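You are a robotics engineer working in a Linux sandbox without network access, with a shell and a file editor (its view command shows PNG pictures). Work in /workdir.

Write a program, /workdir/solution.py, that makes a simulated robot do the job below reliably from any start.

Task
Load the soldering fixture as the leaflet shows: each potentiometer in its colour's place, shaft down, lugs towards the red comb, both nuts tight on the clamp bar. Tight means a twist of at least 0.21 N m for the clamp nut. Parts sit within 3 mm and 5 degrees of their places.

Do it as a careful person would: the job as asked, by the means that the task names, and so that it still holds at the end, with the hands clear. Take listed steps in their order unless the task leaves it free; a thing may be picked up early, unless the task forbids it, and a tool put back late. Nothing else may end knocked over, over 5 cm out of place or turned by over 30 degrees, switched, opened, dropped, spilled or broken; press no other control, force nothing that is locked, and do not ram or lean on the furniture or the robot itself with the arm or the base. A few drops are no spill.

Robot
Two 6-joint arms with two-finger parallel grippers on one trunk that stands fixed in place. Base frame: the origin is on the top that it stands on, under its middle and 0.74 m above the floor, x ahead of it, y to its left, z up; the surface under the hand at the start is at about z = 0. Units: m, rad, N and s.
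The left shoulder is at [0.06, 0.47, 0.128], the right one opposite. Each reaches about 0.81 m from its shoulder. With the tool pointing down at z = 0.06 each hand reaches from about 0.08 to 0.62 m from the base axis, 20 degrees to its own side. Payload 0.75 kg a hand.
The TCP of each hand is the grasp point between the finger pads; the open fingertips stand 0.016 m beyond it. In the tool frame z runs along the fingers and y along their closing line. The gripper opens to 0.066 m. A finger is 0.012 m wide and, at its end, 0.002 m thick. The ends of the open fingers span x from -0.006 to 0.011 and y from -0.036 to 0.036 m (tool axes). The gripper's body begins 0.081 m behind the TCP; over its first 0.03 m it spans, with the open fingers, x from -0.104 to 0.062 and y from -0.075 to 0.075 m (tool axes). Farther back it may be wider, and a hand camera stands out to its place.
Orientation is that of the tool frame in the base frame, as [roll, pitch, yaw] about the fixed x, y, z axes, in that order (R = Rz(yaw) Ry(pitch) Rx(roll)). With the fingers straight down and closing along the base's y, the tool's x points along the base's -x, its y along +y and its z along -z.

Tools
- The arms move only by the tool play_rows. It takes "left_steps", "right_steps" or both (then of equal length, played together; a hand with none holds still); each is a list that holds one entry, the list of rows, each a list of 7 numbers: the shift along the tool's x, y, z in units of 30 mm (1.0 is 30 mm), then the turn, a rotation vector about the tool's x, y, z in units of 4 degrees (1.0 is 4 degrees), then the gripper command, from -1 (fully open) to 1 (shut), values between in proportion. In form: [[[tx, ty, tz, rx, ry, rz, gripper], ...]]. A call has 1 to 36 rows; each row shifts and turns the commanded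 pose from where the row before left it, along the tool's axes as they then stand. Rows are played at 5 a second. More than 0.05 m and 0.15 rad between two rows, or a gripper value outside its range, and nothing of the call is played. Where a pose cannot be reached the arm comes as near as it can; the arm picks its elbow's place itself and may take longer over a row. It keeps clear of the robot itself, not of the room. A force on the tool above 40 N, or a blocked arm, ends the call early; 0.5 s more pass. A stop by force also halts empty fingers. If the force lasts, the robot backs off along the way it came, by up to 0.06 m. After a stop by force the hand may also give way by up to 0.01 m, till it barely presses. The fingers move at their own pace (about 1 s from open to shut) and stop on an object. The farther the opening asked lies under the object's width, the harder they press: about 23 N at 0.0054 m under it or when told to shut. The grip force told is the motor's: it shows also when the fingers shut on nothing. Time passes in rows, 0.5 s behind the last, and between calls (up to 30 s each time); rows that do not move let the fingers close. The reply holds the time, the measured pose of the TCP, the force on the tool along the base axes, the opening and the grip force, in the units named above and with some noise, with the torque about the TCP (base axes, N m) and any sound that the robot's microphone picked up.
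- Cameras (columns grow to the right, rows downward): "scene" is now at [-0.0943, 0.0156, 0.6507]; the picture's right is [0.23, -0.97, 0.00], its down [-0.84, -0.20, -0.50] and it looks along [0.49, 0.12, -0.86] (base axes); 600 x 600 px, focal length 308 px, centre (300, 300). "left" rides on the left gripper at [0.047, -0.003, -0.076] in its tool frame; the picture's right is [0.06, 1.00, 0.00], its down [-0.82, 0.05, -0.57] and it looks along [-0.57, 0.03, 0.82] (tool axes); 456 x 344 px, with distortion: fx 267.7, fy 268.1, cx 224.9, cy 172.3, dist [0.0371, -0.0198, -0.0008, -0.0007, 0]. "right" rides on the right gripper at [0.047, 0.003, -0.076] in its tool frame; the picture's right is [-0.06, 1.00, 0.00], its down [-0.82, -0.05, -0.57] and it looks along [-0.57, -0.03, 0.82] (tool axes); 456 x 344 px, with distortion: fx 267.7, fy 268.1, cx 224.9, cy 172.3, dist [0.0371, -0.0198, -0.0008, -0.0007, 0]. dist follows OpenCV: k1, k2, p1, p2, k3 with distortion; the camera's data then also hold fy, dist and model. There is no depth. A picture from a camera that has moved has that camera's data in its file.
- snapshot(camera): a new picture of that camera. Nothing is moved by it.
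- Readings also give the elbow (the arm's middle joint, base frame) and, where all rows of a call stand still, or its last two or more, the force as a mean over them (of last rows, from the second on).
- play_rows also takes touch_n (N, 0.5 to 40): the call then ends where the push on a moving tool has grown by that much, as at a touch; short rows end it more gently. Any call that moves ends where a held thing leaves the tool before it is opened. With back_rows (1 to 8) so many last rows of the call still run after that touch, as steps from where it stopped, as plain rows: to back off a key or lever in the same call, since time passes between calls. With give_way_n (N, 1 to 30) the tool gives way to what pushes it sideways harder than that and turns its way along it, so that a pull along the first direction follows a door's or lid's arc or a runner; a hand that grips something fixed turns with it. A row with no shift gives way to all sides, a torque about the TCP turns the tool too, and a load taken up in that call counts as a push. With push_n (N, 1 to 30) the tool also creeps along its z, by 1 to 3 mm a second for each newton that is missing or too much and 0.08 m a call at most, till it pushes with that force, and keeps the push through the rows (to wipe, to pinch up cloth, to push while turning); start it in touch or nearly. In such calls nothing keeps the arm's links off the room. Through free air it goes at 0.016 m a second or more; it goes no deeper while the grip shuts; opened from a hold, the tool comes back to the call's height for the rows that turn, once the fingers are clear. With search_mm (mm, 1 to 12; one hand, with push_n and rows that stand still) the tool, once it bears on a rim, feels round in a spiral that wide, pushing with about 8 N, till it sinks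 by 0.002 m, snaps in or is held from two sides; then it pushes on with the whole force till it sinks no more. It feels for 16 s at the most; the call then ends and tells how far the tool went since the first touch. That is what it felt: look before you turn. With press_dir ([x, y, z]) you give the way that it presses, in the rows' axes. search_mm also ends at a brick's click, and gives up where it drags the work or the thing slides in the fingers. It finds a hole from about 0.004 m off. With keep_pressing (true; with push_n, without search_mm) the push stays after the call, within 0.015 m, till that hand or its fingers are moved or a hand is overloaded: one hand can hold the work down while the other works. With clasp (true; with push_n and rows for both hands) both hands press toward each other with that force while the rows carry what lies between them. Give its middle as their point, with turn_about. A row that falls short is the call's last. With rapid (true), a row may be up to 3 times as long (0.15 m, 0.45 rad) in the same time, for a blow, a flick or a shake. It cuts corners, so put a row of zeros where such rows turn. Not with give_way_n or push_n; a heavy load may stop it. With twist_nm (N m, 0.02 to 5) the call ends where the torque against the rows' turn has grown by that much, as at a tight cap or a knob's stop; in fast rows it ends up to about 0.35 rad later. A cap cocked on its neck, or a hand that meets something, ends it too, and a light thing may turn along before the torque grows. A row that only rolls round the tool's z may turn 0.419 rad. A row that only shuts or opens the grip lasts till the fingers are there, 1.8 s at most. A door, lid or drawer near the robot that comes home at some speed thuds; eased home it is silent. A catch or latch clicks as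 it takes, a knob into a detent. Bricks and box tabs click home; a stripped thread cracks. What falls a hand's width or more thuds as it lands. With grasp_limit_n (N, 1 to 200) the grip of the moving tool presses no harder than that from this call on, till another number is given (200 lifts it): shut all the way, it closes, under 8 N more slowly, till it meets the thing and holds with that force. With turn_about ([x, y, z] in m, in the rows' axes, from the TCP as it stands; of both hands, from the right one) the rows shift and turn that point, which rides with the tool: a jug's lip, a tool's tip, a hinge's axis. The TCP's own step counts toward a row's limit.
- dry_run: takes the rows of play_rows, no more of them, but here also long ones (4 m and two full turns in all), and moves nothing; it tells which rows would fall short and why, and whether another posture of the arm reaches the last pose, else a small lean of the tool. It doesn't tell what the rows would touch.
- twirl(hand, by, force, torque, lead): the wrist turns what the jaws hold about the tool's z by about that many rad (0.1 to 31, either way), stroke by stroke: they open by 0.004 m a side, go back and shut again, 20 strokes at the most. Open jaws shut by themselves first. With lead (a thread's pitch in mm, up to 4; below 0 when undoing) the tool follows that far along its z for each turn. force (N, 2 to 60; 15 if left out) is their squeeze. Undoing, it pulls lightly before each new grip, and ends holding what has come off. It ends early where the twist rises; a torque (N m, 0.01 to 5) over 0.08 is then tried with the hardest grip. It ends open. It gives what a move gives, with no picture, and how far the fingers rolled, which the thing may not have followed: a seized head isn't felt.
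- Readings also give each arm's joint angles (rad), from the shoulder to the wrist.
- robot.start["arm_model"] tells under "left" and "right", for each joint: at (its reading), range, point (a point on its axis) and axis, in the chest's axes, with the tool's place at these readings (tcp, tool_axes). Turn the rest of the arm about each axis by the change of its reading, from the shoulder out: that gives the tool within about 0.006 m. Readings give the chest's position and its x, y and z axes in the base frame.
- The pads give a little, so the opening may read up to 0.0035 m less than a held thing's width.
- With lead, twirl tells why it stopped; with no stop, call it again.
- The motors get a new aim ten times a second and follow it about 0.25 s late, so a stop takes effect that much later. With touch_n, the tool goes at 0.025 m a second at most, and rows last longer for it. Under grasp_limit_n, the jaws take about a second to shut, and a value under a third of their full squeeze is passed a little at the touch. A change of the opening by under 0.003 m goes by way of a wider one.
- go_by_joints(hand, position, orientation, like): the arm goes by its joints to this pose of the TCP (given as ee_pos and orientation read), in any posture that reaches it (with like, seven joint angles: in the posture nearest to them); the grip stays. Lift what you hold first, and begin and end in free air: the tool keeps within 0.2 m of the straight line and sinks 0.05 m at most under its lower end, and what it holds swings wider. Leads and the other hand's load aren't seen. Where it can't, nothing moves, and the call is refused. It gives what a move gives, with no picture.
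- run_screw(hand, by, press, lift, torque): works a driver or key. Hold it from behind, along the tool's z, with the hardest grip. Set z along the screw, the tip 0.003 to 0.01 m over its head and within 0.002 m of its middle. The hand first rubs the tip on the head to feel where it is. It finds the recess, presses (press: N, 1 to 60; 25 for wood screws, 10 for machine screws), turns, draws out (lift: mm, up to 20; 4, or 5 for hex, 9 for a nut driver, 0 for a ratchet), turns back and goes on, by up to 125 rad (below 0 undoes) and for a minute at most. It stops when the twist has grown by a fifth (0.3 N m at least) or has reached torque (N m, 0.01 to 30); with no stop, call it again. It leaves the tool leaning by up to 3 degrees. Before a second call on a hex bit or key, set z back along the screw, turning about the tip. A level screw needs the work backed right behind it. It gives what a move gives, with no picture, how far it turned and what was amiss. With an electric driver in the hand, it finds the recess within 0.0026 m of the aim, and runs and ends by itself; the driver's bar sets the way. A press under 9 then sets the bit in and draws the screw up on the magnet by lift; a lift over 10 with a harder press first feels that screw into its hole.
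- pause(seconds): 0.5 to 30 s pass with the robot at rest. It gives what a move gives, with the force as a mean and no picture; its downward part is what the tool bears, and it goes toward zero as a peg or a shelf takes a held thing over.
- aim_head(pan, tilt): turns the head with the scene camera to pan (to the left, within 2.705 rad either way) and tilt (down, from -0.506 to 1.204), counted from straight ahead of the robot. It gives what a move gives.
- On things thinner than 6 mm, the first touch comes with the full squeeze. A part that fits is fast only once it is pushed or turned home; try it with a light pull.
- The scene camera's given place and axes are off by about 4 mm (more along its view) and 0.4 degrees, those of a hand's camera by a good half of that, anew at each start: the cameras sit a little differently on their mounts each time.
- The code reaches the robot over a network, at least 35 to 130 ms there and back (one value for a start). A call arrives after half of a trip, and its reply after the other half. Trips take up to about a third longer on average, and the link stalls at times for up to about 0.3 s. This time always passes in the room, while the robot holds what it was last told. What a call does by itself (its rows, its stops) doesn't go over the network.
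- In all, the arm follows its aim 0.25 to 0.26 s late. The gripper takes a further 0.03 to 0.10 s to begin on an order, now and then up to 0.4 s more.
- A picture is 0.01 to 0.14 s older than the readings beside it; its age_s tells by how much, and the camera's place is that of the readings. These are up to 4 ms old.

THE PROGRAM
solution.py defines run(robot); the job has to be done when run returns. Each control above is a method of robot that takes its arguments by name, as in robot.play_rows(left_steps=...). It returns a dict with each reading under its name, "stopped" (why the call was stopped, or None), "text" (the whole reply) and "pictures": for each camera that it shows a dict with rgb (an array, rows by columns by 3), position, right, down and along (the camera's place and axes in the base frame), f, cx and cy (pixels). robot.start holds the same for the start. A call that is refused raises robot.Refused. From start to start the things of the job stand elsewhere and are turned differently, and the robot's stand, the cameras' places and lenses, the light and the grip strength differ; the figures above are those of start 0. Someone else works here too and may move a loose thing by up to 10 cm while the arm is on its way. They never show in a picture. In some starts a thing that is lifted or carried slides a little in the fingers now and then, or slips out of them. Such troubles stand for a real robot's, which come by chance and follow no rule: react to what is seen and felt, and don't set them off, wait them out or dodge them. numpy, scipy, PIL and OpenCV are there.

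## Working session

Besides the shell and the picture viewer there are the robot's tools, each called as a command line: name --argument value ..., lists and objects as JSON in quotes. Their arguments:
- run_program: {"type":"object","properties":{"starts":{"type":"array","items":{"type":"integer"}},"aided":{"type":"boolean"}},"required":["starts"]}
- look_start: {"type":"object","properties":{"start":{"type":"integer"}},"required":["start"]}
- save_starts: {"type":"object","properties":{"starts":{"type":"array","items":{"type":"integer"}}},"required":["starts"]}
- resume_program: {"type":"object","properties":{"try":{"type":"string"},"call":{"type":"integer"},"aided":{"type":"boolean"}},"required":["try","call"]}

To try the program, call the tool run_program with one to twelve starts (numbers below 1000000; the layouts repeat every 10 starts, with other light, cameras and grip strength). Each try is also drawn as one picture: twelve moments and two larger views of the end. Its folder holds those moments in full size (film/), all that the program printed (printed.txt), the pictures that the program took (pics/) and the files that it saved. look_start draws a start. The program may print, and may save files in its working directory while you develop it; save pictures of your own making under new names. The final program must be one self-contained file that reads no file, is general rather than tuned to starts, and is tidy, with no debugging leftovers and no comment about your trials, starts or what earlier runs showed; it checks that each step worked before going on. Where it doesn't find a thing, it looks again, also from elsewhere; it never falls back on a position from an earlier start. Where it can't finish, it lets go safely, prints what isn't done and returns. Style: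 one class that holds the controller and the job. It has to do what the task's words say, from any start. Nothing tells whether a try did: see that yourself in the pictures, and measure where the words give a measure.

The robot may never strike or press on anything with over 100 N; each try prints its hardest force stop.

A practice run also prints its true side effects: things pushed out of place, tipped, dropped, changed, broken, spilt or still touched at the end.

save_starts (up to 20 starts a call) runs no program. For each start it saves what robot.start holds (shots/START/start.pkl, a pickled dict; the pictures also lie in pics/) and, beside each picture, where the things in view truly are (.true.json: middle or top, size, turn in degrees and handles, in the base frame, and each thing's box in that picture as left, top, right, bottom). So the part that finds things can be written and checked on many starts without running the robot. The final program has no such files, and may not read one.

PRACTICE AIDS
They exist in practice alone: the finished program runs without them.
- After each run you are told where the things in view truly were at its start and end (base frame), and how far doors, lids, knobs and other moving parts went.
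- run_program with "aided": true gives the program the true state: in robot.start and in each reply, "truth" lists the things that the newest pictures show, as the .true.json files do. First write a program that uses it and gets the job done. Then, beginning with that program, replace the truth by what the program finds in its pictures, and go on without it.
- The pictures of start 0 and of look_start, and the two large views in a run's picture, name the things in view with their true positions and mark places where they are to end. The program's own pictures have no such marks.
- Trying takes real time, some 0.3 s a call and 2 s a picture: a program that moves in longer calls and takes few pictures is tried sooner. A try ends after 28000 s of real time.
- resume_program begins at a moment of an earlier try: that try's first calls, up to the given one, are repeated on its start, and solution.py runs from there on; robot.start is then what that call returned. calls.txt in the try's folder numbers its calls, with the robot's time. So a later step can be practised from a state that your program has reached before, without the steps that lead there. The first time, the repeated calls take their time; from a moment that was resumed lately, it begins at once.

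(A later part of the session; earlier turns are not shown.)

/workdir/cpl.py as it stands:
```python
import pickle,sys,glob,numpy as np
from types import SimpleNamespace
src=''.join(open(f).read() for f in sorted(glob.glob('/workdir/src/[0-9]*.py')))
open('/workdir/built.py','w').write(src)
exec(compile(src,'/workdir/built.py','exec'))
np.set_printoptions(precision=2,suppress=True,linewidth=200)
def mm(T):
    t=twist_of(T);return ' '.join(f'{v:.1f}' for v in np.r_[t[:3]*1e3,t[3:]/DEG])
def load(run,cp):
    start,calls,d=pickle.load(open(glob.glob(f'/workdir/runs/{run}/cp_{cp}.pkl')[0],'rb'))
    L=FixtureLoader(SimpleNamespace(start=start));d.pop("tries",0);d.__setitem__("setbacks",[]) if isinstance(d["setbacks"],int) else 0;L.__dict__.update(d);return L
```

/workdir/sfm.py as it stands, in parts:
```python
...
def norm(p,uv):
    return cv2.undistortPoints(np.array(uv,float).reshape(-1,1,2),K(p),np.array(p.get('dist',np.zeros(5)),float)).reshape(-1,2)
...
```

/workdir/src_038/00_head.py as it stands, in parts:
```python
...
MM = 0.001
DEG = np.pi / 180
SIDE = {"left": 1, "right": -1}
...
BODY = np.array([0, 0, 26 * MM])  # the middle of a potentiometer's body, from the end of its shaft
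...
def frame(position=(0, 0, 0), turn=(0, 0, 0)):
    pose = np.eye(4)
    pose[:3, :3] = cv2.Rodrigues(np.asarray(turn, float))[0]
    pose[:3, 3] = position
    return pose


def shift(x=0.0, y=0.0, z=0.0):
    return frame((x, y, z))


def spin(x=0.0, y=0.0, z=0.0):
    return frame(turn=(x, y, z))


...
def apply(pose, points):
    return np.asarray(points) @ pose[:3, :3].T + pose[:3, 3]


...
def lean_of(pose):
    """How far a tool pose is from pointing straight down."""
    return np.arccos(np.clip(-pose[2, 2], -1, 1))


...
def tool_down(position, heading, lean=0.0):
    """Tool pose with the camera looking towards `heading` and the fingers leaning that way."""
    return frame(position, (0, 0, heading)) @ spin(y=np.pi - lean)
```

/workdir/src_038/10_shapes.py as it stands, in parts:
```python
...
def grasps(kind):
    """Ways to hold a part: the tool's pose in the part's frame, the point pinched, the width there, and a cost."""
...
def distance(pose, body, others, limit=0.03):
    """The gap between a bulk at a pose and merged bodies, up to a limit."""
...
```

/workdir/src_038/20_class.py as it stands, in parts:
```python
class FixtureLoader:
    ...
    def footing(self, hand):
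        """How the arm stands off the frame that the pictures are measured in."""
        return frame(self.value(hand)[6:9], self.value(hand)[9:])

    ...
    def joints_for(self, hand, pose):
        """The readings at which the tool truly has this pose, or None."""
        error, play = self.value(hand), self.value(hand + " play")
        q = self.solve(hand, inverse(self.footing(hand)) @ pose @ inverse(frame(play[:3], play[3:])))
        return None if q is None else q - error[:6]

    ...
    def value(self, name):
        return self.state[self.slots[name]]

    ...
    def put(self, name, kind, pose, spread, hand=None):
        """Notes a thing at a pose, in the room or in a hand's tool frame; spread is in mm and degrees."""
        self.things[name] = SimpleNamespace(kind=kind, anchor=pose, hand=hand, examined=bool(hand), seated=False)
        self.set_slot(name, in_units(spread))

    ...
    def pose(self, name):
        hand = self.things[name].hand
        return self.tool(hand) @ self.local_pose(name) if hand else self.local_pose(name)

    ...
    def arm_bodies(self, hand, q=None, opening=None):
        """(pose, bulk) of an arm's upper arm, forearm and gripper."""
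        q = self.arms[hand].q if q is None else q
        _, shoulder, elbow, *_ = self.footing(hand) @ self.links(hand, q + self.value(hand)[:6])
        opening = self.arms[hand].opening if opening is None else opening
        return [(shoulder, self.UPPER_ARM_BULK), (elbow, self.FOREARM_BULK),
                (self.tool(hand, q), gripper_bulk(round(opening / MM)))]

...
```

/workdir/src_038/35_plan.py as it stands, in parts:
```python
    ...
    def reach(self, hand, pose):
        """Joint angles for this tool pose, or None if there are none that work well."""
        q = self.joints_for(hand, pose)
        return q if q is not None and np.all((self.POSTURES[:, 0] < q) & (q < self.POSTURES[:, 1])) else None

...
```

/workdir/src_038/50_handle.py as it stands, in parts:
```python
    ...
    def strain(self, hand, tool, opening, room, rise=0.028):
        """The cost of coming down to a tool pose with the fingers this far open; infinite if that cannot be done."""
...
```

View /workdir/runs/039_start42/film.png

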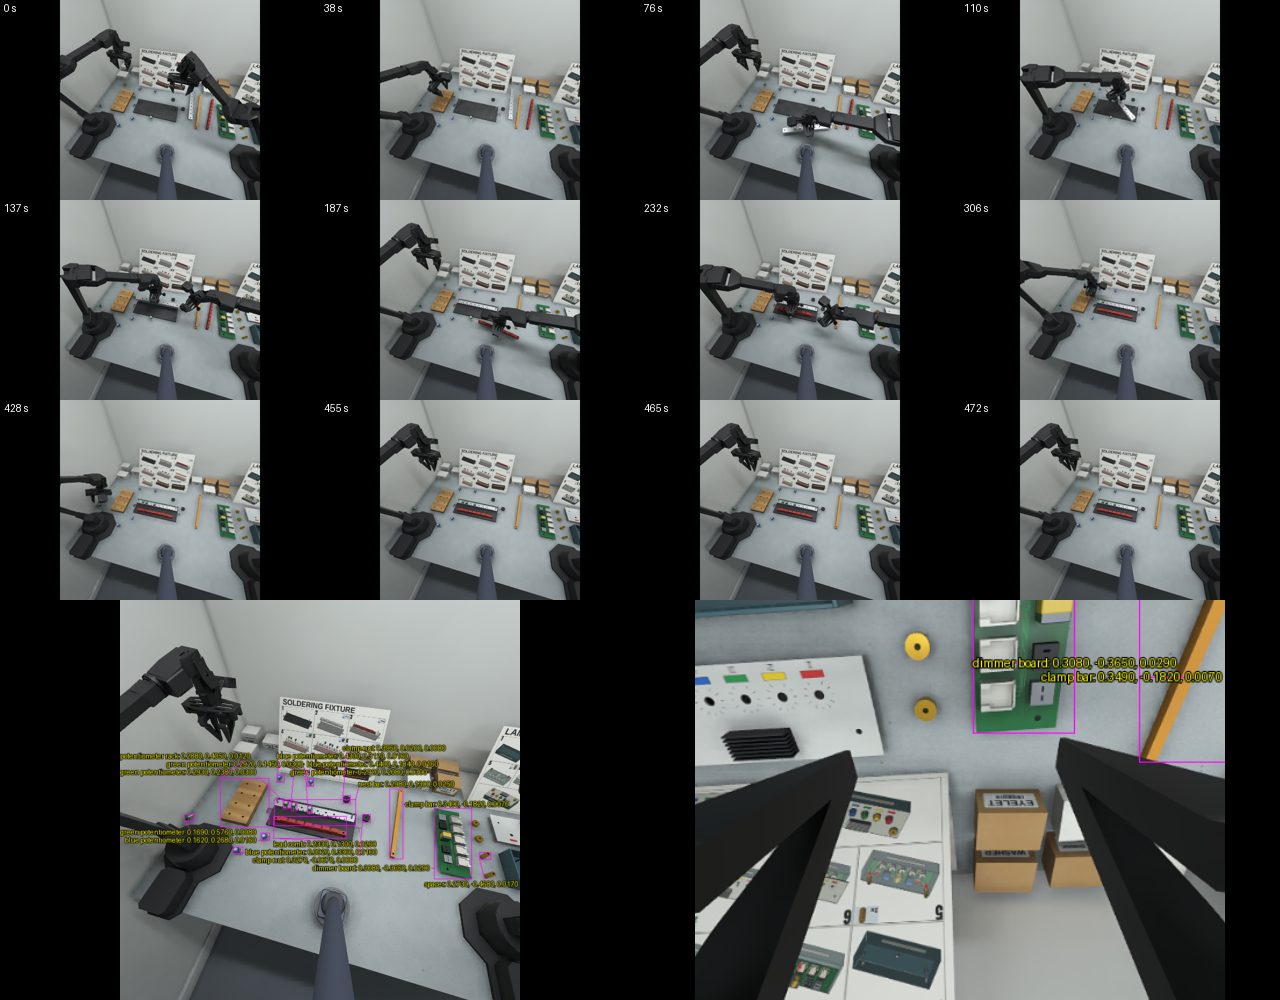

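```bash
cd /workdir && cat mc.py | head -60; cat > t42.py <<'E'
exec(open('cpl.py').read())
L=load('039_start42',227)
n='green 3'
L.put(n,'green',frame(np.array([196.61,558.24,0.11])*MM,(0,0,-36.91*DEG)),[0]*6);L.things[n].examined=True
print('arm',L.value('left')[:6]/DEG,L.value('left')[6:9]/MM, L.pose('plate')[:3,3])
room=L.room('left',[n,*SIDE])
out=[]
for k,g in enumerate(grasps('green')):
    tool=L.pose(n)@g.pose
    if lean_of(tool)>56*DEG: continue
    qs=[L.joints_for('left',shift(z=h)@tool) for h in (0,.028)]
    if any(q is None for q in qs): continue
    post=min(min((q-L.POSTURES[:,0]).min(),(L.POSTURES[:,1]-q).min()) for q in qs)
    gaps=np.min([L.gaps('left',q,room,0.027) for q in qs],axis=0)*1e3
    out.append((min(post*100,*(gaps-[5,1,2])),k,post,gaps,qs[0],lean_of(tool)/DEG,g.cornerwise))
for o in sorted(out,key=lambda o:-o[0])[:12]: print(*o)
E
python t42.py; for r in runs/0*_start2 runs/0*_start12 runs/0*_start22 runs/0*_start32; do echo $r; grep -h -E "plan green [0-9]+ (19|20)[0-9]\.[0-9]+ 5[3-6]" $r/out.txt $r/printed.txt 2>/dev/null | cut -c1-200; done
```

```text
exec(open('/workdir/mock.py').read())
def case(seed,kinds):
    rng=np.random.default_rng(seed);lay=seed%10;L=world(lay,seed)
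    name=str(rng.choice(L.loose(*kinds)));kind=L.things[name].kind
    idx=[i for i,s in enumerate(L.todo) if s.kind==kind];index=idx[-1] if rng.random()<.5 else int(rng.choice(idx))
    skip_to(L,index,name)
    for _ in range(200):
        a=rng.uniform(0,6.283);d=rng.uniform(.04,.1);p0=L.true[name]
        if kind in COLOURS:
            r=[np.eye(4),spin(x=np.pi),spin(y=np.pi/2),spin(y=-np.pi/2),spin(x=-np.pi/2),spin(x=50*DEG)][rng.choice(6,p=[.25,.35,.1,.1,.1,.1])]
            p=spin(z=rng.uniform(0,6.283))@r@shift(*-BODY);p=shift(*apply(p0,BODY)[:2]+d*np.array([np.cos(a),np.sin(a)]),-L.lowest(kind,p))@p
        else: p=shift(d*np.cos(a),d*np.sin(a))@p0@spin(z=rng.uniform(-.5,.5))
        if L.on_bench(p[:3,3],10) and distance(p,L.shapes[kind],L.room('left',[name,'right'])[1])>.004: break
    else: return None
    L.add(name,p);L.choose_first=name
    return L,name,index,p
def trial(seed,kinds):
    t=time.time();c=case(seed,kinds)
    if not c: return
    L,name,index,p=c;kind=L.things[name].kind
    last=max(i for i,s in enumerate(L.todo) if s.kind==kind)
    def choose(k):
        if k==kind and not L.tried: L.tried.append(L.pose(name)[:2,3]);return name
        return Mock.choose(L,k)
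    def advance():
        if L.things.get(name) and L.things[name].seated: L.todo=[s for s in L.todo if s.done]
        else: Mock.advance(L)
    L.choose,L.advance,L.tried=choose,advance,[]
    try: ok,tr=job(L,last+1)
    finally: del L.choose,L.advance
    c=apply(p,BODY) if kind in COLOURS else p[:3,3]
    print(seed,'OK ' if ok else 'BAD',name,(c[:2]*1e3).round(),'tilt',round(np.degrees(np.arccos(np.clip(p[2,2],-1,1)))),'moves',len(L.moves),f'{time.time()-t:.0f}s',dict(Counter(tr)) or '',L.moves if len(L.moves)>4 else '',flush=True)
if __name__=='__main__':
    for seed in eval(sys.argv[2]): trial(seed,sys.argv[1].split(','))
arm [-0.01 -0.41 -0.16  0.22  0.04  4.  ] [-5.19  8.91 -3.74] [0.29 0.14 0.  ]
-4.885025441955011 160 0.0328803374727058 [ 0.11 10.62 23.54] [-0.07  0.14  2.39  0.43  1.41 -2.89] 50.0 False
-5.61426374709625 8 0.5045785765302897 [-0.61  3.55 23.63] [-0.02  0.02  2.45  0.4   1.3   0.33] 40.00000000000001 False
-5.866706784198923 169 0.07011626686883554 [-0.87  5.98 23.56] [-0.04  0.07  2.42  0.42  1.36 -2.85] 45.00000000000001 False
-6.712948886164897 26 0.5341122881833984 [ 0.34 -5.71 18.33] [-0.05  0.09  2.42  0.41  1.35  0.28] 44.999999999999986 False
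-6.961707185832134 159 0.11309342307345416 [-1.96  1.15 23.63] [-0.01  0.    2.45  0.4   1.31 -2.81] 40.000000000000014 False
-7.84335257829485 9 0.44547533935765715 [-2.84 -6.21 23.9 ] [ 0.06 -0.12  2.5   0.35  1.19  0.43] 29.99999999999998 False
-12.594492526396397 7 0.5633572935659981 [  1.16 -11.59   6.16] [-0.07  0.16  2.39  0.43  1.4   0.25] 49.999999999999986 False
-14.174172573497067 158 0.22186984012320154 [ -4.46 -13.17  23.9 ] [ 0.07 -0.13  2.51  0.35  1.2  -2.7 ] 29.99999999999999 False
-15.646730493664796 219 0.18095490929401326 [-10.65 -14.38  25.06] [ 0.39 -0.59  2.77  0.11  0.83  2.46] 9.999999999999975 False
-17.361911486207305 10 0.3879092016810963 [ -5.45 -16.36  24.4 ] [ 0.17 -0.25  2.56  0.28  1.09  0.58] 19.999999999999993 False
-18.188005624606813 218 0.1752505289370454 [-13.19 -14.73  22.1 ] [ 0.39 -0.58  2.77  0.11  0.81  2.46] 9.999999999999975 False
-19.22650953147464 220 0.17196372528689663 [-14.23 -14.38  21.06] [ 0.39 -0.58  2.78  0.11  0.8   2.46] 9.999999999999975 False
runs/022_start2
runs/031_start2
runs/024_start12
runs/025_start22
runs/026_start32
runs/038_start32
```

```bash
cd /workdir && for r in runs/022_start2 runs/024_start12 runs/025_start22 runs/026_start32; do echo $r; cat $r/out.txt $r/printed.txt 2>/dev/null | grep -E -A3 "identify green [0-9]+ True (18|19|20)[0-9]\.[0-9]+ 5[3-6]" | cut -c1-200; done; cat >> t42.py <<'E'
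q=out[0][4]
for o in sorted(out,key=lambda o:-o[0])[:3]:
    q=o[4];up,fo,gr=L.arm_bodies('left',q,.027);rm=room
    foot=(*L.arms['left'].shoulder[:2],.022)
    print(o[1],distance(*up,rm[0])*1e3,distance(*fo,rm[1])*1e3,(np.linalg.norm(apply(gr[0],L.KEEP_OFF[:,:3])-foot,axis=1)-L.KEEP_OFF[:,3])*1e3)
print(L.arms['left'].shoulder, L.footing('left')[:3,3])
E
python t42.py | tail -4; cat mock.py
```

```text
runs/022_start2
[196 338s] identify green 3 True 195.86 553.74 -0.82 2.69 6.38 -36.81
[196 338s] plan green 3 () False 0.6
[196 338s] plan green 3 ['nut 9'] False 0.4
[196 338s] plan green 3 ['nut 9', 'nut 10'] False 0.4
runs/024_start12
[53 115s] identify green 3 True 193.04 546.06 0.06 -0.04 0.09 -36.14
[53 115s] TRUTH green 3 est tilt 0.1 up [-0. -0.  1.] yaw -36 d [-8.47 -2.78  0.06] true 0 -38.0 [0.0, 0.032]
[53 115s]   route left 0.018 3 [199.61 541.31  67.79] [-0.04 -0.01  2.39  0.4   1.46 -2.81] 0.2
[54 120s]   glide l 10  dq [-1.02 -5.23  1.83  0.18  0.01 -1.78] miss mm [-0.27 -0.1   0.61] F [-3.5, -0.4, 0.4]
runs/025_start22
runs/026_start32
[218 384s] identify green 3 True 196.50 547.82 0.04 -0.05 0.07 -37.50
[218 384s] plan green 3 () False 0.7
[218 384s] plan green 3 ['nut 9', 'nut 10', 'blue 6', 'clamp', 'blue 8', 'blue 7', 'blue 5'] False 0.6
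[218 384s] BLOCKER green 3 None
160 30.0 30.0 [  0.11  63.82  93.04 125.27  91.39]
8 30.0 30.0 [ 63.3   -0.61 104.59  68.83 110.66]
169 30.0 30.0 [ -0.87  63.13  92.96 125.2   88.16]
[0.06 0.47 0.13] [-0.01  0.01 -0.  ]
"""Kinematic stand-in for planning tests."""
import json,glob,time,os,io,contextlib,copy
exec(open('/workdir/sn.py').read().split('@lru_cache(1)')[0])
class Stub:
    class Refused(Exception): pass
    def __init__(s,start): s.start=start
class Mock(FixtureLoader):
    def play(s,hand,aims):
        arm=s.arms[hand];aims=list(aims)
        if aims: arm.aim=aims[-1];arm.q=arm.aim+s.lag(hand,arm.aim,arm.rising)
        if arm.grip<0.99: arm.opening=(1-arm.grip)/2*FULL_OPENING
        return True
    def glide(s,hand,path,touching=False):
        arm=s.arms[hand];arm.q=path[-1];arm.aim=arm.q-s.lag(hand,arm.q,arm.rising);s.play(hand,[])
    def grip(s,hand,opening):
        s.arms[hand].grip=1-2*opening/FULL_OPENING;s.play(hand,[])
    def settle(s,hand,key,goal,tol):
        q=s.joints_for(hand,goal@inverse(key))
        if q is not None: s.arms[hand].q=q
        return 0
    def view(s,c): return None
    def keep(s,v): pass
    def look(s,views,name=None): return {n:1 for n in s.things}
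    def check_load(s,*a,**k): pass
    def spot_pots(s,v): pass
    def identify(s,views,name):
        s.put(name,s.things[name].kind,s.true[name],[0]*6);s.things[name].examined=True;return True
    def shut_on(s,hand,kind,c=False): s.arms[hand].opening=WIDTH[kind]*MM;s.arms[hand].grip=1
    def release(s,name,pose,spread):
        if s.things[name].kind in COLOURS and -0.6<pose[2,2]<-0.2:
            c=apply(pose,BODY);r=spin(z=np.arctan2(pose[1,0],pose[0,0]))@spin(x=-np.pi/2)@shift(*-BODY);pose2=shift(*c[:2],-s.lowest('green',r))@r
        else: pose2=pose
        s.true[name]=pose2;s.moves.append((name,s.things[name].hand[0],(pose2[:2,3]*1e3).round().astype(int).tolist(),round(np.degrees(np.arccos(np.clip(pose2[2,2],-1,1))))));super().release(name,pose,spread)
    def forget(s,name):
        if s.things[name].hand and name in s.true:
            p=s.pose(name);k=s.things[name].kind;s.true[name]=shift(z=-s.lowest(k,p))@p;s.moves.append((name,'ASIDE',(p[:2,3]*1e3).round().astype(int).tolist()))
        super().forget(name)
    def grip(s,hand,opening):
        s.arms[hand].grip=1-2*opening/FULL_OPENING;s.play(hand,[])
        if not opening: s.arms[hand].opening=0.016
    def catch_thread(s): return True
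    def run_down(s,step): s.note_nut(step.part,step,0.002);s.lift('left',0.028)
    def tighten(s,step): s.visit_nut(step)
    def survey(s):
        for n,p in s.true.items():
            if n not in s.things: s.add(n,p)
    def add(s,n,p):
        k=n.split()[0];s.true[n]=p
        s.put(n,k,shift(*apply(p,BODY)[:2]) if k in COLOURS else p,[0]*6)
    def recover(s):
        for h in SIDE: s.free_hand(h)
        s.park_both();s.survey()
    def find_fixture(s): pass
KIND={'nest bar':'nest','clamp bar':'clamp','lead comb':'comb','green potentiometer':'green','blue potentiometer':'blue','clamp nut':'nut'}
@lru_cache
def base(lay):
    run=f'025_start{20+(lay or 10)}';cps=sorted(int(f.split('cp_')[1][:-4]) for f in glob.glob(f'/workdir/runs/{run}/cp_*.pkl'))
    for c in cps:
        start,calls,d=pickle.load(open(f'/workdir/runs/{run}/cp_{c}.pkl','rb'))
        if not d['uncalibrated']: break
    return Mock(Stub(start)),pickle.dumps(d)
def world(lay,seed=0):
    L,b=base(lay);L.__dict__.update(pickle.loads(b));L.setbacks=[];L.goal=np.eye(4);L.true={};L.moves=[];L.todo=L.steps();L.random=np.random.default_rng(seed)
    for n in L.named(*WIDTH): L.forget(n)
    for a in L.arms.values(): a.push=0;a.aim_known=True
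    for i,t in enumerate(json.load(open(glob.glob(f'/workdir/shots/{lay}/pics/*scene.true.json')[0]))['things']):
        if k:=KIND.get(t['name']):
            p=frame((*t['centre'][:2],0),(0,0,t['yaw']*DEG))
            if k in COLOURS:
                p=p@spin(y=np.pi*(t['tilt']>90))@shift(y=0.006);p=shift(z=-L.lowest(k,p)+max(t['foot_top_z'][0],0))@p
            L.add(k if k in BARS else f'{k} {i+50}',p)
    L.park_both()
    return L
def skip_to(L,index,keep=None):
    for step in L.todo[:index]:
        n=next(n for n in L.loose(step.kind) if n!=keep);step.part,step.seat,step.done=n,step.seats[0],True
        L.put(n,step.kind,L.pose(step.base)@step.seat,[0]*6);L.things[n].seated=L.things[n].examined=True;L.true[n]=L.pose(n)
def job(L,count):
    for step in L.todo[count:]: step.done=True
    L.todo=L.todo[:count];out=io.StringIO()
    inspect=L.inspect;L.inspect=lambda *k:[]
    try:
        with contextlib.redirect_stdout(out): L.work()
    finally: del L.inspect
    return not L.open_step(),[l[9:60] for l in out.getvalue().splitlines()]
def sheet(ims,cols,f='/workdir/tmp.jpg'):
    ims=list(ims)
    while len(ims)%cols: ims.append(ims[0]*0)
    cv2.imwrite(f,np.vstack([np.hstack(ims[i:i+cols]) for i in range(0,len(ims),cols)]))
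```

```bash
cd /workdir && cat > t42b.py <<'E'
exec(open('cpl.py').read())
L=load('039_start42',227)
n='green 3'
L.put(n,'green',frame(np.array([196.61,558.24,0.11])*MM,(0,0,-36.91*DEG)),[0]*6);L.things[n].examined=True
pose=L.pose(n);hand='left';options=[]
for (middle, opening) in ((BODY, 0.028), (BODY, 0.04), ((0, -0.005, 0.018), 0.05)):
    room, place = L.room(hand, SIDE), (*apply(pose, middle)[:2], apply(pose, BODY)[2] + 2.5 * MM)
    for heading, lean, tilt in product(range(0, 360, 15), range(-50, 51, 10), range(-30, 31, 15)):
        tool = tool_down(place, heading * DEG, lean * DEG) @ spin(x=tilt * DEG) @ shift(-2.6 * MM, 0, -12.5 * MM)
        c=L.strain(hand, tool, opening, room) + 100 * opening + abs(tilt) / 10
        if c<np.inf: options.append((round(c,2),opening,heading,lean,tilt,L.gaps(hand,L.reach(hand,tool),room,opening)*1e3))
for o in sorted(options,key=lambda o:o[0])[:25]: print(o)
E
python t42b.py; grep -n "KEEP_OFF\|shy" -r *.py notes* 2>/dev/null | grep -v "^built\|^solution" | head; ls *.py | tr '\n' ' '
```

```text
(np.float64(8.93), 0.04, 225, 0, 30, array([20.22,  6.18, 13.97]))
(np.float64(10.72), 0.028, 225, 0, 30, array([20.22,  2.01, 16.97]))
(np.float64(11.05), 0.04, 240, -10, 30, array([ 9.08,  6.16, 13.11]))
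(np.float64(11.15), 0.05, 30, 0, -30, array([11.95,  6.51, 11.47]))
(np.float64(11.28), 0.04, 30, 0, -30, array([19.43,  2.52, 13.97]))
(np.float64(11.53), 0.05, 225, 0, 30, array([10.79, 10.17, 11.47]))
(np.float64(12.49), 0.05, 210, 10, 30, array([12.69,  3.82, 10.65]))
(np.float64(13.0), 0.05, 15, -20, -30, array([ 6.54,  7.23, 10.38]))
(np.float64(13.24), 0.04, 15, -10, -30, array([12.51,  1.93, 13.11]))
(np.float64(13.31), 0.028, 240, -10, 30, array([ 9.08,  1.54, 16.07]))
(np.float64(14.52), 0.04, 195, 10, 30, array([ 7.59,  1.93, 13.11]))
(np.float64(14.56), 0.05, 15, -30, -30, array([ 9.03,  3.74, 10.67]))
(np.float64(18.69), 0.05, 195, 40, 30, array([ 7.62,  1.37, 11.49]))
mcd.py:16:            u,f,_=L.arm_bodies(hand,q);C['upper' if distance(*u,room[0])<0 else 'fore' if distance(*f,room[1])<0 else 'shy']+=1
t26.py:10:            print(run,c,nm,(np.linalg.norm(apply(T,L.KEEP_OFF[:,:3])-foot,axis=1)-L.KEEP_OFF[:,3])*1e3,mm(T))
t27.py:15:    rows.append((trunk,why[:22],((np.linalg.norm(apply(T,L.KEEP_OFF[:,:3])-foot,axis=1)-L.KEEP_OFF[:,3])*1e3).min(),T[:3,3]*1e3,lean_of(T)/DEG,q))
t42.py:21:    print(o[1],distance(*up,rm[0])*1e3,distance(*fo,rm[1])*1e3,(np.linalg.norm(apply(gr[0],L.KEEP_OFF[:,:3])-foot,axis=1)-L.KEEP_OFF[:,3])*1e3)
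a10.py a6.py a7.py a8.py a9.py an1.py build.py built.py cpl.py d1.py d2.py d3.py dbg.py dev.py drop.py e1.py e2.py e3.py e4.py e5.py e6.py e7.py e8.py e_map.py ed.py eng.py fing.py fing2.py full.py geo1.py idt.py kin.py leaf.py m1.py m10.py m2.py m3.py m4.py m5.py m6.py m7.py m8.py m9.py mc.py mcd.py mock.py mont.py nutt.py nutx.py oor.py ortho0.py prof.py prof2.py prof3.py prof4.py replay.py rp1.py rp2.py rp3.py rp4.py rp5.py rp6.py sfm.py sfm2.py sfm3.py slips.py sn.py snap.py solution.py st.py story.py t1.py t10.py t11.py t12.py t13.py t14.py t15.py t16.py t17.py t18.py t19.py t2.py t20.py t21.py t22.py t23.py t24.py t25.py t26.py t27.py t28.py t29.py t3.py t30.py t31.py t32.py t33.py t34.py t35.py t4.py t42.py t42b.py t5.py t6.py t7.py t8.py t9.py tile.py tile2.py tile3.py turns.py 
```

```bash
cd /workdir && grep -n -E "^\[(19[0-9]|2[0-9][0-9]|3[0-3][0-9]) |trouble|!!" runs/039_start43/out.txt | grep -v -E "  route|  glide|CHECKP|  fit" | cut -c1-230 | head -70
```

```text
276:[191 355s]   grip left 0.066 0.0655 0.0
286:[194 359s] identify green 3 True 340.71 303.03 0.11 0.08 0.08 -18.22
287:[194 359s] plan green 3 340.71 303.03 0.11 0.08 0.08 -18.22 left grasp 2.60 0.00 42.00 0.00 180.00 0.00 seat 3.5
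288:[195 364s]   grip left 0.027 0.0275 0.1
295:[200 370s]  settled 0.39 -0.14 0.17 0.40 0.08 0.14
296:[201 371s]   grip left 0 0.0157 19.6
308:[211 386s]  settled -0.39 -0.30 -0.98 -0.51 0.21 0.11
310:[212 388s]  touched green 3 0.45 0.87 1.36 0.19 -0.08 0.01 z 30.8 push 1.9
312:[213 390s]  touched green 3 0.56 -0.14 1.46 0.21 -0.24 -0.31 z 14.6 push 6.2
313:[213 390s] release green 3 0.57 -0.15 0.26 0.21 -0.24 -0.31
314:[214 391s]   grip left 0.027 0.0265 0.0
317:[216 392s] SITS green 3 True 0.05 -0.23 0.54 0.24 0.47 -0.12
321:[218 397s]   grip left 0.066 0.0655 0.1
331:[221 401s] identify green 4 True 300.31 352.93 0.57 0.60 -0.17 99.72
332:[221 401s] plan green 4 300.31 352.93 0.57 0.60 -0.17 99.72 left grasp 0.13 0.00 42.31 0.00 170.00 0.00 seat 1.2
333:[222 405s]   grip left 0.027 0.0265 0.1
343:[230 417s]  settled 0.00 -0.30 0.09 0.03 0.47 -0.01
344:[231 418s]   grip left 0 0.0 15.5
345:trouble: the fingers did not shut on the green part
347:[233 421s]   grip left 0.025 0.025 0.0
352:[236 428s] SURVEY {'plate': [295.0, 136.0, -0.0], 'leaflet': [474.0, 147.0, -3.0], 'rack': [285.0, 411.0, 0.0], 'clamp': [62.0, 110.0, 0.0], 'green 1': [545.0, 416.0, 0.0], 'green 2': [348.0, 520.0, 0.0], 'green 4': [299.0, 35
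356:[238 434s]   grip left 0.066 0.0661 0.1
366:[241 439s] identify green 2 True 347.66 523.45 0.08 0.07 0.25 77.46
367:[241 439s] plan green 2 347.66 523.45 0.08 0.07 0.25 77.46 left grasp -2.60 0.00 42.00 -180.00 0.00 0.00 seat 1.2
368:[242 443s]   grip left 0.027 0.027 0.0
378:[250 457s]  settled -0.29 -0.40 1.08 -0.03 -0.50 -0.01
379:[251 458s]   grip left 0 0.0155 19.8
390:[261 477s]  settled 0.03 0.03 -0.42 0.58 0.06 0.25
392:[262 479s]  touched green 2 -0.30 -0.75 0.28 -0.11 0.05 0.24 z 29.4 push 2.0
394:[263 481s]  touched green 2 -0.10 -0.12 0.80 -0.12 -0.00 -0.12 z 13.8 push 11.2
395:[263 481s] release green 2 -0.10 -0.12 -0.40 -0.12 -0.00 -0.12
396:[264 482s]   grip left 0.027 0.0265 0.0
399:[266 484s] SITS green 2 True 0.23 -0.27 0.68 -0.13 -0.16 -0.12
403:[268 490s]   grip left 0.066 0.0655 0.0
413:[271 498s] identify green 1 True 545.54 418.22 0.04 0.02 0.23 23.06
414:[271 498s] plan green 1 () False 0.8
415:[271 498s] plan green 1 ['blue 11', 'blue 5', 'blue 6', 'nut 10', 'blue 8', 'green 4', 'nut 9', 'blue 7', 'clamp'] True 0.7
416:[271 498s] plan green 1 ['blue 11'] True 0.8
417:[271 498s] BLOCKER green 1 blue 11
424:[275 510s] identify blue 11 False 549.30 416.29 0.00 0.00 0.00 0.00
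425:trouble: a potentiometer was not where it had been seen
431:[279 519s] SURVEY {'plate': [295.0, 136.0, -0.0], 'leaflet': [474.0, 147.0, -3.0], 'rack': [285.0, 411.0, 0.0], 'clamp': [62.0, 110.0, 0.0], 'green 1': [545.0, 419.0, 0.0], 'green 4': [299.0, 355.0, 2.0], 'blue 5': [383.0, 218
433:[279 519s] plan green 4 298.66 354.98 1.73 0.83 -0.39 99.22 left grasp -0.00 -2.60 42.00 127.28 127.28 -0.00 seat 1.8
434:[280 523s]   grip left 0.027 0.0265 0.0
438:trouble: the green part has been moved
444:[286 532s] SURVEY {'plate': [295.0, 136.0, -0.0], 'leaflet': [474.0, 147.0, -3.0], 'rack': [285.0, 411.0, 0.0], 'clamp': [62.0, 110.0, 0.0], 'green 1': [545.0, 419.0, 0.0], 'green 4': [299.0, 355.0, 2.0], 'blue 5': [383.0, 218
446:[286 532s] plan green 1 545.42 418.63 0.10 0.04 0.32 23.42 left grasp 0.00 7.23 40.27 116.40 -116.40 20.53 seat 1.0
455:[293 544s]  settled -0.23 -0.12 0.81 -0.29 1.25 0.32
456:[294 545s]   grip left 0 0.0157 19.6
465:[300 557s]  settled -0.01 0.32 -0.48 -0.28 0.35 -0.03
467:[301 559s]  touched green 1 0.34 -0.09 -1.80 -0.16 0.05 -0.01 z 27.2 push 1.1
469:[302 561s]  touched green 1 0.48 0.21 2.66 -0.26 -0.17 0.08 z 15.5 push 9.9
470:[302 561s] release green 1 0.48 0.20 1.46 -0.26 -0.17 0.08
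471:[303 562s]   grip left 0.027 0.0265 0.1
474:[305 563s] SITS green 1 True 0.09 -0.09 1.42 -0.73 0.58 0.63
478:[307 569s]   grip left 0.066 0.0655 0.1
489:[310 573s] identify green 4 True 298.59 309.87 2.31 53.58 63.93 76.80
490:[310 573s] plan green 4 () False 1.1
491:[310 573s] plan green 4 ['nut 10', 'blue 5', 'nut 9', 'blue 8', 'blue 7', 'blue 6', 'clamp'] False 1.0
492:[310 573s] BLOCKER green 4 None
493:[311 592s]   grip left 0.05 0.0495 0.1
499:[315 604s]  settled -0.15 -0.44 0.31 0.22 0.33 -0.02
500:[316 604s]   grip left 0 0.0311 20.2
505:[320 616s]  touched green 4 0.36 0.29 -0.05 0.02 0.01 -0.00 z 27.9 push 1.4
507:[321 617s]  touched green 4 0.01 0.17 -0.52 0.21 -0.07 -0.11 z 23.5 push 0.9
509:[322 618s]  touched green 4 -0.17 0.68 -0.01 0.19 -0.11 -0.08 z 20.2 push 2.2
511:[323 619s]  touched green 4 0.26 0.35 0.33 0.09 0.07 0.02 z 16.2 push 1.7
513:[324 620s]  touched green 4 0.19 1.04 0.25 0.08 0.05 -0.05 z 12.7 push 1.1
515:[325 621s]  touched green 4 -0.49 0.24 -0.06 0.01 -0.13 -0.02 z 7.9 push 1.2
517:[326 622s]  touched green 4 -0.33 0.49 0.71 0.08 -0.02 0.02 z 4.5 push 1.0
```

```bash
cd /workdir && sed -n 319,345p runs/039_start43/out.txt | cut -c1-220; sed -n 434,438p runs/039_start43/out.txt | cut -c1-220;  sed -n 479,540p runs/039_start43/out.txt | grep -v touched | cut -c1-200; cat tile2.py
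```

```text
[216 392s]   route left 0.018000000000000002 3 [310.91 354.76  89.37] [-0.45 -0.12  2.19  0.04  1.09  1.07] 0.5
[217 396s]   glide l 9  dq [-0.57  1.6  -0.28  4.19 -7.02 -1.74] miss mm [ 1.55 -0.11 -0.38] F [3.1, -2.0, -0.4]
[218 397s]   grip left 0.066 0.0655 0.1
[219 397s]   fit 63 ['left'] {'plate': 0.93, 'rack': 0.88, 'comb': 1.0, 'nest': 0.91, 'green 3': 0.91} dl 0.65 0.10 0.21 -0.05 -0.08 0.05
[219 397s]   route left 0.018000000000000002 2 [289.96 359.31  88.52] [-0.46 -0.35  2.44  0.01  0.82  0.03] 0.0
[220 401s]   glide l 11  dq [-1.99  3.3  -2.   -0.71  3.11 -0.87] miss mm [-0.33 -0.56 -0.41] F [2.1, -1.1, 0.5]
[221 401s]   fit 64 ['left'] {'plate': 0.99, 'rack': 0.83, 'nut 10': 0.81} dl 0.19 0.18 0.29 -0.02 -0.08 0.15
[221 401s]   fit 65 ['left', 'left'] {'green 4': 0.97} dl -0.01 0.01 -0.01 0.01 0.01 0.00
[221 401s]   fit 66 ['left', 'left'] {'green 4': 0.97} dl -0.02 0.02 0.02 0.01 0.00 0.00
[221 401s]   fit 67 ['left', 'left'] {'green 4': 0.94} dl 0.01 0.01 -0.03 0.01 0.00 0.00
[221 401s]   fit 68 ['left', 'left'] {'green 4': 0.97} dl -0.01 0.01 -0.01 0.00 0.00 0.00
[221 401s]   fit 69 ['left', 'left'] {'green 4': 1.0} dl 0.02 -0.05 0.24 -0.02 -0.06 -0.01
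[221 401s] identify green 4 True 300.31 352.93 0.57 0.60 -0.17 99.72
[221 401s] plan green 4 300.31 352.93 0.57 0.60 -0.17 99.72 left grasp 0.13 0.00 42.31 0.00 170.00 0.00 seat 1.2
[222 405s]   grip left 0.027 0.0265 0.1
[222 405s]   route left 0.018000000000000002 2 [300.52 352.72  70.89] [-0.57 -0.04  2.18  0.18  1.15 -2.43] 0.1
[223 410s]   glide l 21  dq [ 5.2  -4.01 -0.13 -4.58 -0.87  6.02] miss mm [0.53 0.4  1.02] F [-1.9, 2.3, 0.2]
[224 410s]   fit 70 ['left'] {'rack': 0.98, 'green 4': 0.94} dl 0.50 -0.48 0.04 -0.14 -0.08 0.08
[225 412s]   glide l 1  dq [-0.17  0.56 -4.45 -0.87  0.36 -5.16] miss mm [ 1.16 -0.95  0.85] F [0.9, -1.1, 1.8]
[226 413s]   glide l 4  dq [ 1.1  -3.97  1.03  0.47 -1.43  5.  ] miss mm [0.35 0.21 0.85] F [0.4, -1.6, 1.7]
[227 414s]   glide l 1  dq [ 0.44  5.54  0.49  1.07 -2.65 -1.37] miss mm [ 0.04  0.28 -1.68] F [-0.6, 0.4, 1.7]
[228 415s]   glide l 1  dq [ 0.54  2.53 -0.84 -2.59 -2.16  1.1 ] miss mm [ 0.24 -0.53 -0.63] F [2.1, -2.1, -1.5]
[229 416s]   glide l 1  dq [-0.46 -2.09  2.8  -0.    3.22 -0.37] miss mm [-1.33  0.74  0.07] F [1.4, -0.5, -1.9]
[230 417s]   glide l 1  dq [ 2.08 -0.34  0.03 -0.76 -1.19  2.18] miss mm [0.38 0.26 0.04] F [2.5, -0.8, -0.7]
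[230 417s]  settled 0.00 -0.30 0.09 0.03 0.47 -0.01
[231 418s]   grip left 0 0.0 15.5
trouble: the fingers did not shut on the green part
[280 523s]   grip left 0.027 0.0265 0.0
[280 523s]   route left 0.018000000000000002 2 [301.47 354.86  71.72] [-0.47 -0.11  2.25  0.05  1.04 -0.69] 0.0
[281 526s]   glide l 8  dq [ 2.39 -6.46 -1.36  5.4   1.73  0.87] miss mm [1.14 1.22 2.16] F [0.8, -0.4, 2.1]
[282 526s]   fit 95 ['left'] {'plate': 0.72, 'rack': 0.63, 'nest': 0.62, 'green 4': 0.0} dl 0.26 0.02 -0.22 0.03 0.02 0.01
trouble: the green part has been moved
[308 569s]   fit 102 ['left'] {'plate': 0.74, 'rack': 0.8, 'nest': 1.0, 'nut 10': 0.79} dl 0.14 0.07 -0.14 -0.02 0.04 -0.01
[308 569s]   route left 0.018000000000000002 2 [320.   322.12  89.32] [-0.53 -0.05  2.11  0.04  1.1  -1.63] 0.0
[309 573s]   glide l 11  dq [  2.71  -2.64   6.87  -3.63 -10.84   3.32] miss mm [ 0.04  0.21 -1.  ] F [-2.7, 2.2, -0.6]
[310 573s]   fit 103 ['left'] {'plate': 0.9, 'rack': 0.99, 'nut 10': 0.83} dl 0.43 -0.03 0.00 0.03 0.03 0.03
[310 573s]   fit 104 ['left', 'left'] {'green 4': 0.55} dl 0.00 0.00 0.00 0.00 0.00 0.00
[310 573s]   fit 105 ['left', 'left'] {'green 4': 0.58} dl -0.01 0.00 -0.01 0.00 0.01 -0.00
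[310 573s]   fit 106 ['left', 'left'] {'green 4': 0.58} dl 0.00 0.01 -0.03 -0.00 0.01 -0.00
[310 573s]   fit 107 ['left', 'left'] {'green 4': 0.58} dl 0.00 0.01 -0.02 0.00 0.01 0.00
[310 573s]   fit 108 ['left', 'left'] {'green 4': 0.47} dl 0.00 0.00 0.00 0.00 0.00 0.00
[310 573s]   fit 109 ['left', 'left'] {'green 4': 0.42} dl 0.00 0.00 0.00 0.00 0.00 0.00
[310 573s] identify green 4 True 298.59 309.87 2.31 53.58 63.93 76.80
[310 573s] plan green 4 () False 1.1
[310 573s] plan green 4 ['nut 10', 'blue 5', 'nut 9', 'blue 8', 'blue 7', 'blue 6', 'clamp'] False 1.0
[310 573s] BLOCKER green 4 None
[311 592s]   grip left 0.05 0.0495 0.1
[311 592s]   route left 0.018000000000000002 3 [317.2  308.82  51.65] [-0.58  0.03  2.16  0.04  0.98  0.94] 0.4
[312 600s]   glide l 27  dq [  0.49   2.17 -10.86   4.72  10.68  -8.04] miss mm [ 1.97 -0.14  1.99] F [0.7, -0.2, 1.4]
[313 602s]   glide l 6  dq [ -2.24   2.     6.16  -1.93 -12.    -3.58] miss mm [-0.75 -0.71 -2.03] F [2.1, -0.5, 2.0]
[314 603s]   glide l 1  dq [-0.64  0.74  7.09 -1.44 -3.31 -0.73] miss mm [-2.1   0.83 -1.84] F [-3.2, 2.0, 0.0]
[315 604s]   glide l 1  dq [-0.06  0.67  0.43 -2.14  0.29  0.42] miss mm [-0.44 -0.13 -0.31] F [-3.3, 1.9, 0.4]
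[315 604s]  settled -0.15 -0.44 0.31 0.22 0.33 -0.02
[316 604s]   grip left 0 0.0311 20.2
[316 604s] CHECKPOINT recover 316
[318 609s]   route left 0.018000000000000002 3 [446.07 488.19  59.18] [-0.1   0.49  1.5   0.26  1.57 -0.92] 0.5
[319 615s]   glide l 25  dq [ 6.63 -1.23  6.43 -0.38  0.83  1.96] miss mm [-2.1   2.71 -0.74] F [1.7, -0.5, 1.1]
[320 616s]   glide l 1 touch dq [-0.83 -0.73  0.44 -0.47  0.08 -0.84] miss mm [-0.1  -0.41  0.19] F [0.9, -0.2, 1.4]
[321 617s]   glide l 1 touch dq [-0.24 -1.33  1.89 -0.91 -4.35  1.62] miss mm [ 0.28 -0.3  -0.22] F [2.2, -0.5, 0.9]
[322 618s]   glide l 1 touch dq [ 0.29 -1.62 -0.07 -1.01 -1.56  3.12] miss mm [ 0.39 -0.12  0.49] F [1.0, -0.3, 2.2]
[323 619s]   glide l 1 touch dq [ 0.07 -2.31  1.75 -0.99 -0.76 -0.96] miss mm [-0.25 -0.15  0.47] F [2.0, -0.4, 1.7]
[324 620s]   glide l 1 touch dq [-0.98 -2.02 -0.51 -0.39  0.93 -0.77] miss mm [ 0.17 -0.47  0.95] F [1.7, -1.0, 1.1]
[325 621s]   glide l 1 touch dq [ 0.64  1.4  -2.97  0.08  1.56  3.12] miss mm [0.53 0.23 0.14] F [1.0, 0.2, 1.2]
[326 622s]   glide l 1 touch dq [ 1.39 -1.84 -0.29 -0.61  0.93  2.06] miss mm [0.06 0.43 0.82] F [0.1, 0.1, 1.0]
[327 622s]   glide l 1 touch dq [ 0.52  0.06 -3.06  0.07  1.99  2.1 ] miss mm [0.62 0.18 0.7 ] F [0.9, -0.4, 1.9]
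[328 624s]   grip left 0.027 0.0313 12.4
[329 627s]   route left 0.018000000000000002 2 [330. 420. 280.] [-0.22 -0.23  1.65  0.04  1.75 -0.27] 0.1
[330 629s]   glide l 9  dq [-3.53 -4.82  4.7  -2.28  0.63 -4.51] miss mm [-1.85 -1.1  -0.01] F [3.5, 0.1, 2.5]
[331 629s]   fit 110 ['scene'] {'plate': 0.98, 'rack': 0.99, 'clamp': 0.98, 'comb': 0.78, 'nest': 0.6, 'nut 9': 1.0, 'nut 10': 1.0}
[331 629s]   fit 111 ['scene'] {'clamp': 0.98}
[331 629s] SURVEY {'plate': [295.0, 136.0, -0.0], 'leaflet': [474.0, 147.0, -3.0], 'rack': [285.0, 411.0, 0.0], 'clamp': [62.0, 110.0, 0.0], 'blue 5': [382.0, 218.0, 0.0], 'blue 6': [121.0, 166.0, 0.0
[332 629s]   fit 112 ['scene'] {'plate': 0.98, 'rack': 0.99, 'clamp': 0.98, 'comb': 0.72, 'nest': 0.6, 'nut 9': 1.0, 'nut 10': 1.0}
[332 629s]   fit 113 ['scene'] {'clamp': 0.98}
[332 629s] SURVEY {'plate': [295.0, 136.0, -0.0], 'leaflet': [474.0, 147.0, -3.0], 'rack': [285.0, 411.0, 0.0], 'clamp': [62.0, 110.0, 0.0], 'blue 5': [383.0, 218.0, 0.0], 'blue 6': [121.0, 166.0, 0.0
[332 629s]   route left 0.018000000000000002 2 [229.05 153.73 202.85] [-1.08  0.03  1.61  0.04  1.52 -0.6 ] 0.0
[333 635s]   glide l 10  dq [-0.39 -6.05  7.06 -1.27 -2.64 -0.51] miss mm [-1.07  1.12  0.12] F [-1.7, 3.2, -1.5]
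   !! play_rows ['t: 636.1', 'heard: thud']
[334 636s]   grip left 0.066 0.0661 0.0
[335 636s]   fit 114 ['left'] {'plate': 0.97, 'comb': 0.72, 'nest': 0.87, 'green 1': 0.96, 'green 2': 0.96, 'green 3': 1.0, 'nut 9': 0.86, 'nut 10': 0.88} dl 0.24 0.29 -0.24 0.08 0.08 0.02
[335 636s]   route left 0.018000000000000002 2 [323.81 308.24 202.84] [-0.57 -0.12  1.8   0.04  1.49 -0.62] 0.0
[336 639s]   glide l 7  dq [ -4.84   5.18 -14.32   2.39   9.55   1.15] miss mm [ 0.91 -1.85  2.61] F [3.1, -2.9, 0.4]
[337 639s]   fit 115 ['left'] {'plate': 0.98, 'rack': 0.95, 'nest': 0.9, 'green 1': 0.96, 'green 2': 1.0, 'green 3': 1.0, 'nut 10': 0.94} dl -0.02 -0.22 -0.57 0.04 0.06 0.04
[337 639s]   route left 0.018000000000000002 2 [263.94 438.3  202.84] [-0.2  -0.47  2.11  0.04  1.53 -0.25] 0.0
[338 642s]   glide l 6  dq [-3.23 -3.24 -5.22 -1.72 10.19  4.56] miss mm [-1.33 -0.8   2.27] F [2.2, -1.7, 0.9]
[339 642s]   fit 116 ['left'] {'plate': 1.0, 'rack': 1.0, 'nest': 0.86} dl 0.06 -0.27 -0.41 -0.05 0.02 0.02
[339 642s]   route left 0.018000000000000002 2 [209.43 308.47 194.03] [-0.59 -0.15  1.94 -0.25  1.81 -0.64] 0.0
import sys,cv2,numpy as np
# tile2.py cols run:call[:camera] ...  raw pictures by call number
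import pickle,functools
@functools.lru_cache(1)
def lg(run): return pickle.load(open(f'runs/{run}/log.pkl','rb'))[1]
cols=int(sys.argv[1]);ims=[]
for a in sys.argv[2:]:
    run,c=a.split(':');run=run.replace('_','_start');p=lg(run)[int(c)-1][2]['pictures'];p=next(iter(p.values()))
    im=cv2.resize((255*(p['rgb']/255)**0.7).astype(np.uint8)[...,::-1],(456,344),interpolation=cv2.INTER_AREA);cv2.putText(im,a,(5,15),0,0.5,(0,255,255),1);ims.append(im)
while len(ims)%cols: ims.append(ims[0]*0)
cv2.imwrite('tmp.jpg',np.vstack([np.hstack(ims[i:i+cols]) for i in range(0,len(ims),cols)]))
```

```bash
cd /workdir && python tile2.py 3 039_43:219 039_43:221 039_43:224 039_43:282 039_43:308 039_43:310 && python - <<'E'
import cv2
im=cv2.imread('/workdir/tmp.jpg');print(im.shape)
E
```

```text
(688, 1368, 3)
```

View /workdir/tmp.jpg

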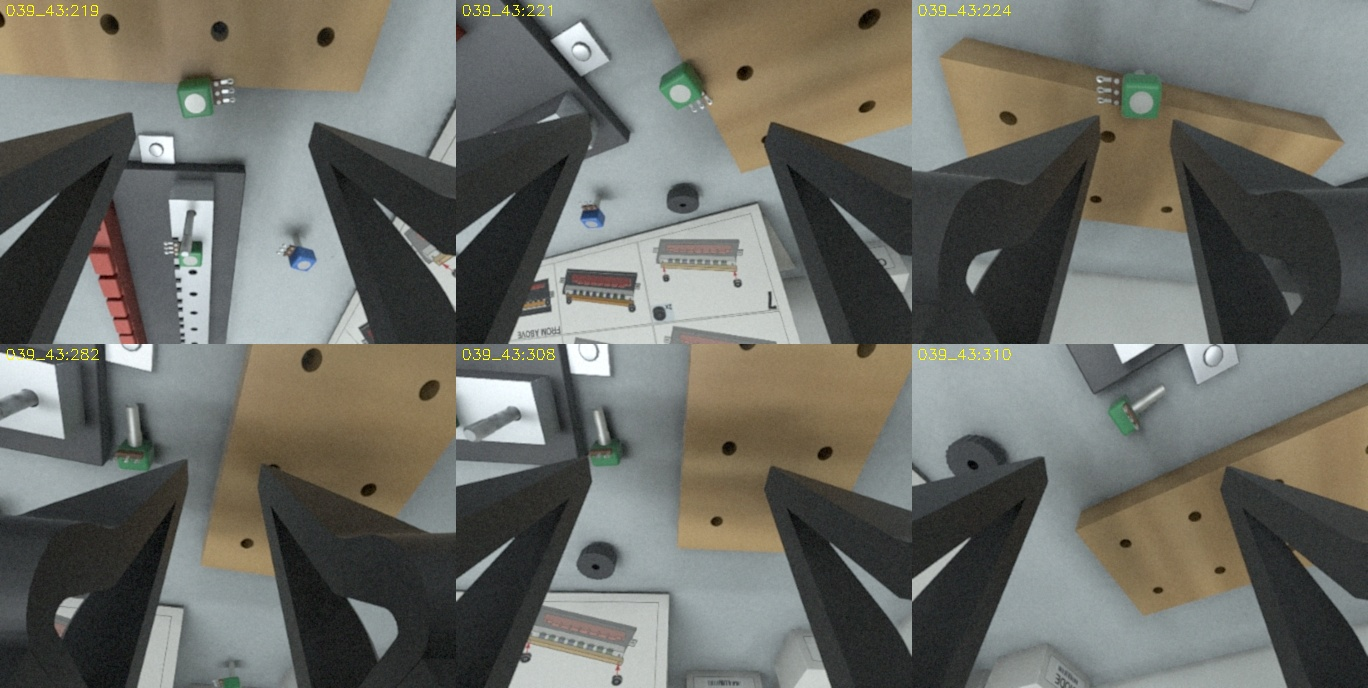

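save_starts --starts '[100,101,102,103,104,105,106,107,108,109,110,111,112,113,114,115,116,117,118,119]'

```text
shots/100: start.pkl, pics/000_scene.true.json, pics/000_right.true.json, pics/000_left.true.json
shots/101: start.pkl, pics/000_scene.true.json, pics/000_right.true.json, pics/000_left.true.json
shots/102: start.pkl, pics/000_scene.true.json, pics/000_right.true.json, pics/000_left.true.json
shots/103: start.pkl, pics/000_scene.true.json, pics/000_right.true.json, pics/000_left.true.json
shots/104: start.pkl, pics/000_scene.true.json, pics/000_right.true.json, pics/000_left.true.json
shots/105: start.pkl, pics/000_scene.true.json, pics/000_right.true.json, pics/000_left.true.json
shots/106: start.pkl, pics/000_scene.true.json, pics/000_right.true.json, pics/000_left.true.json
shots/107: start.pkl, pics/000_scene.true.json, pics/000_right.true.json, pics/000_left.true.json
shots/108: start.pkl, pics/000_scene.true.json, pics/000_right.true.json, pics/000_left.true.json
shots/109: start.pkl, pics/000_scene.true.json, pics/000_right.true.json, pics/000_left.true.json
shots/110: start.pkl, pics/000_scene.true.json, pics/000_right.true.json, pics/000_left.true.json
shots/111: start.pkl, pics/000_scene.true.json, pics/000_right.true.json, pics/000_left.true.json
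shots/112: start.pkl, pics/000_scene.true.json, pics/000_right.true.json, pics/000_left.true.json
shots/113: start.pkl, pics/000_scene.true.json, pics/000_right.true.json, pics/000_left.true.json
shots/114: start.pkl, pics/000_scene.true.json, pics/000_right.true.json, pics/000_left.true.json
shots/115: start.pkl, pics/000_scene.true.json, pics/000_right.true.json, pics/000_left.true.json
shots/116: start.pkl, pics/000_scene.true.json, pics/000_right.true.json, pics/000_left.true.json
shots/117: start.pkl, pics/000_scene.true.json, pics/000_right.true.json, pics/000_left.true.json
shots/118: start.pkl, pics/000_scene.true.json, pics/000_right.true.json, pics/000_left.true.json
shots/119: start.pkl, pics/000_scene.true.json, pics/000_right.true.json, pics/000_left.true.json
```

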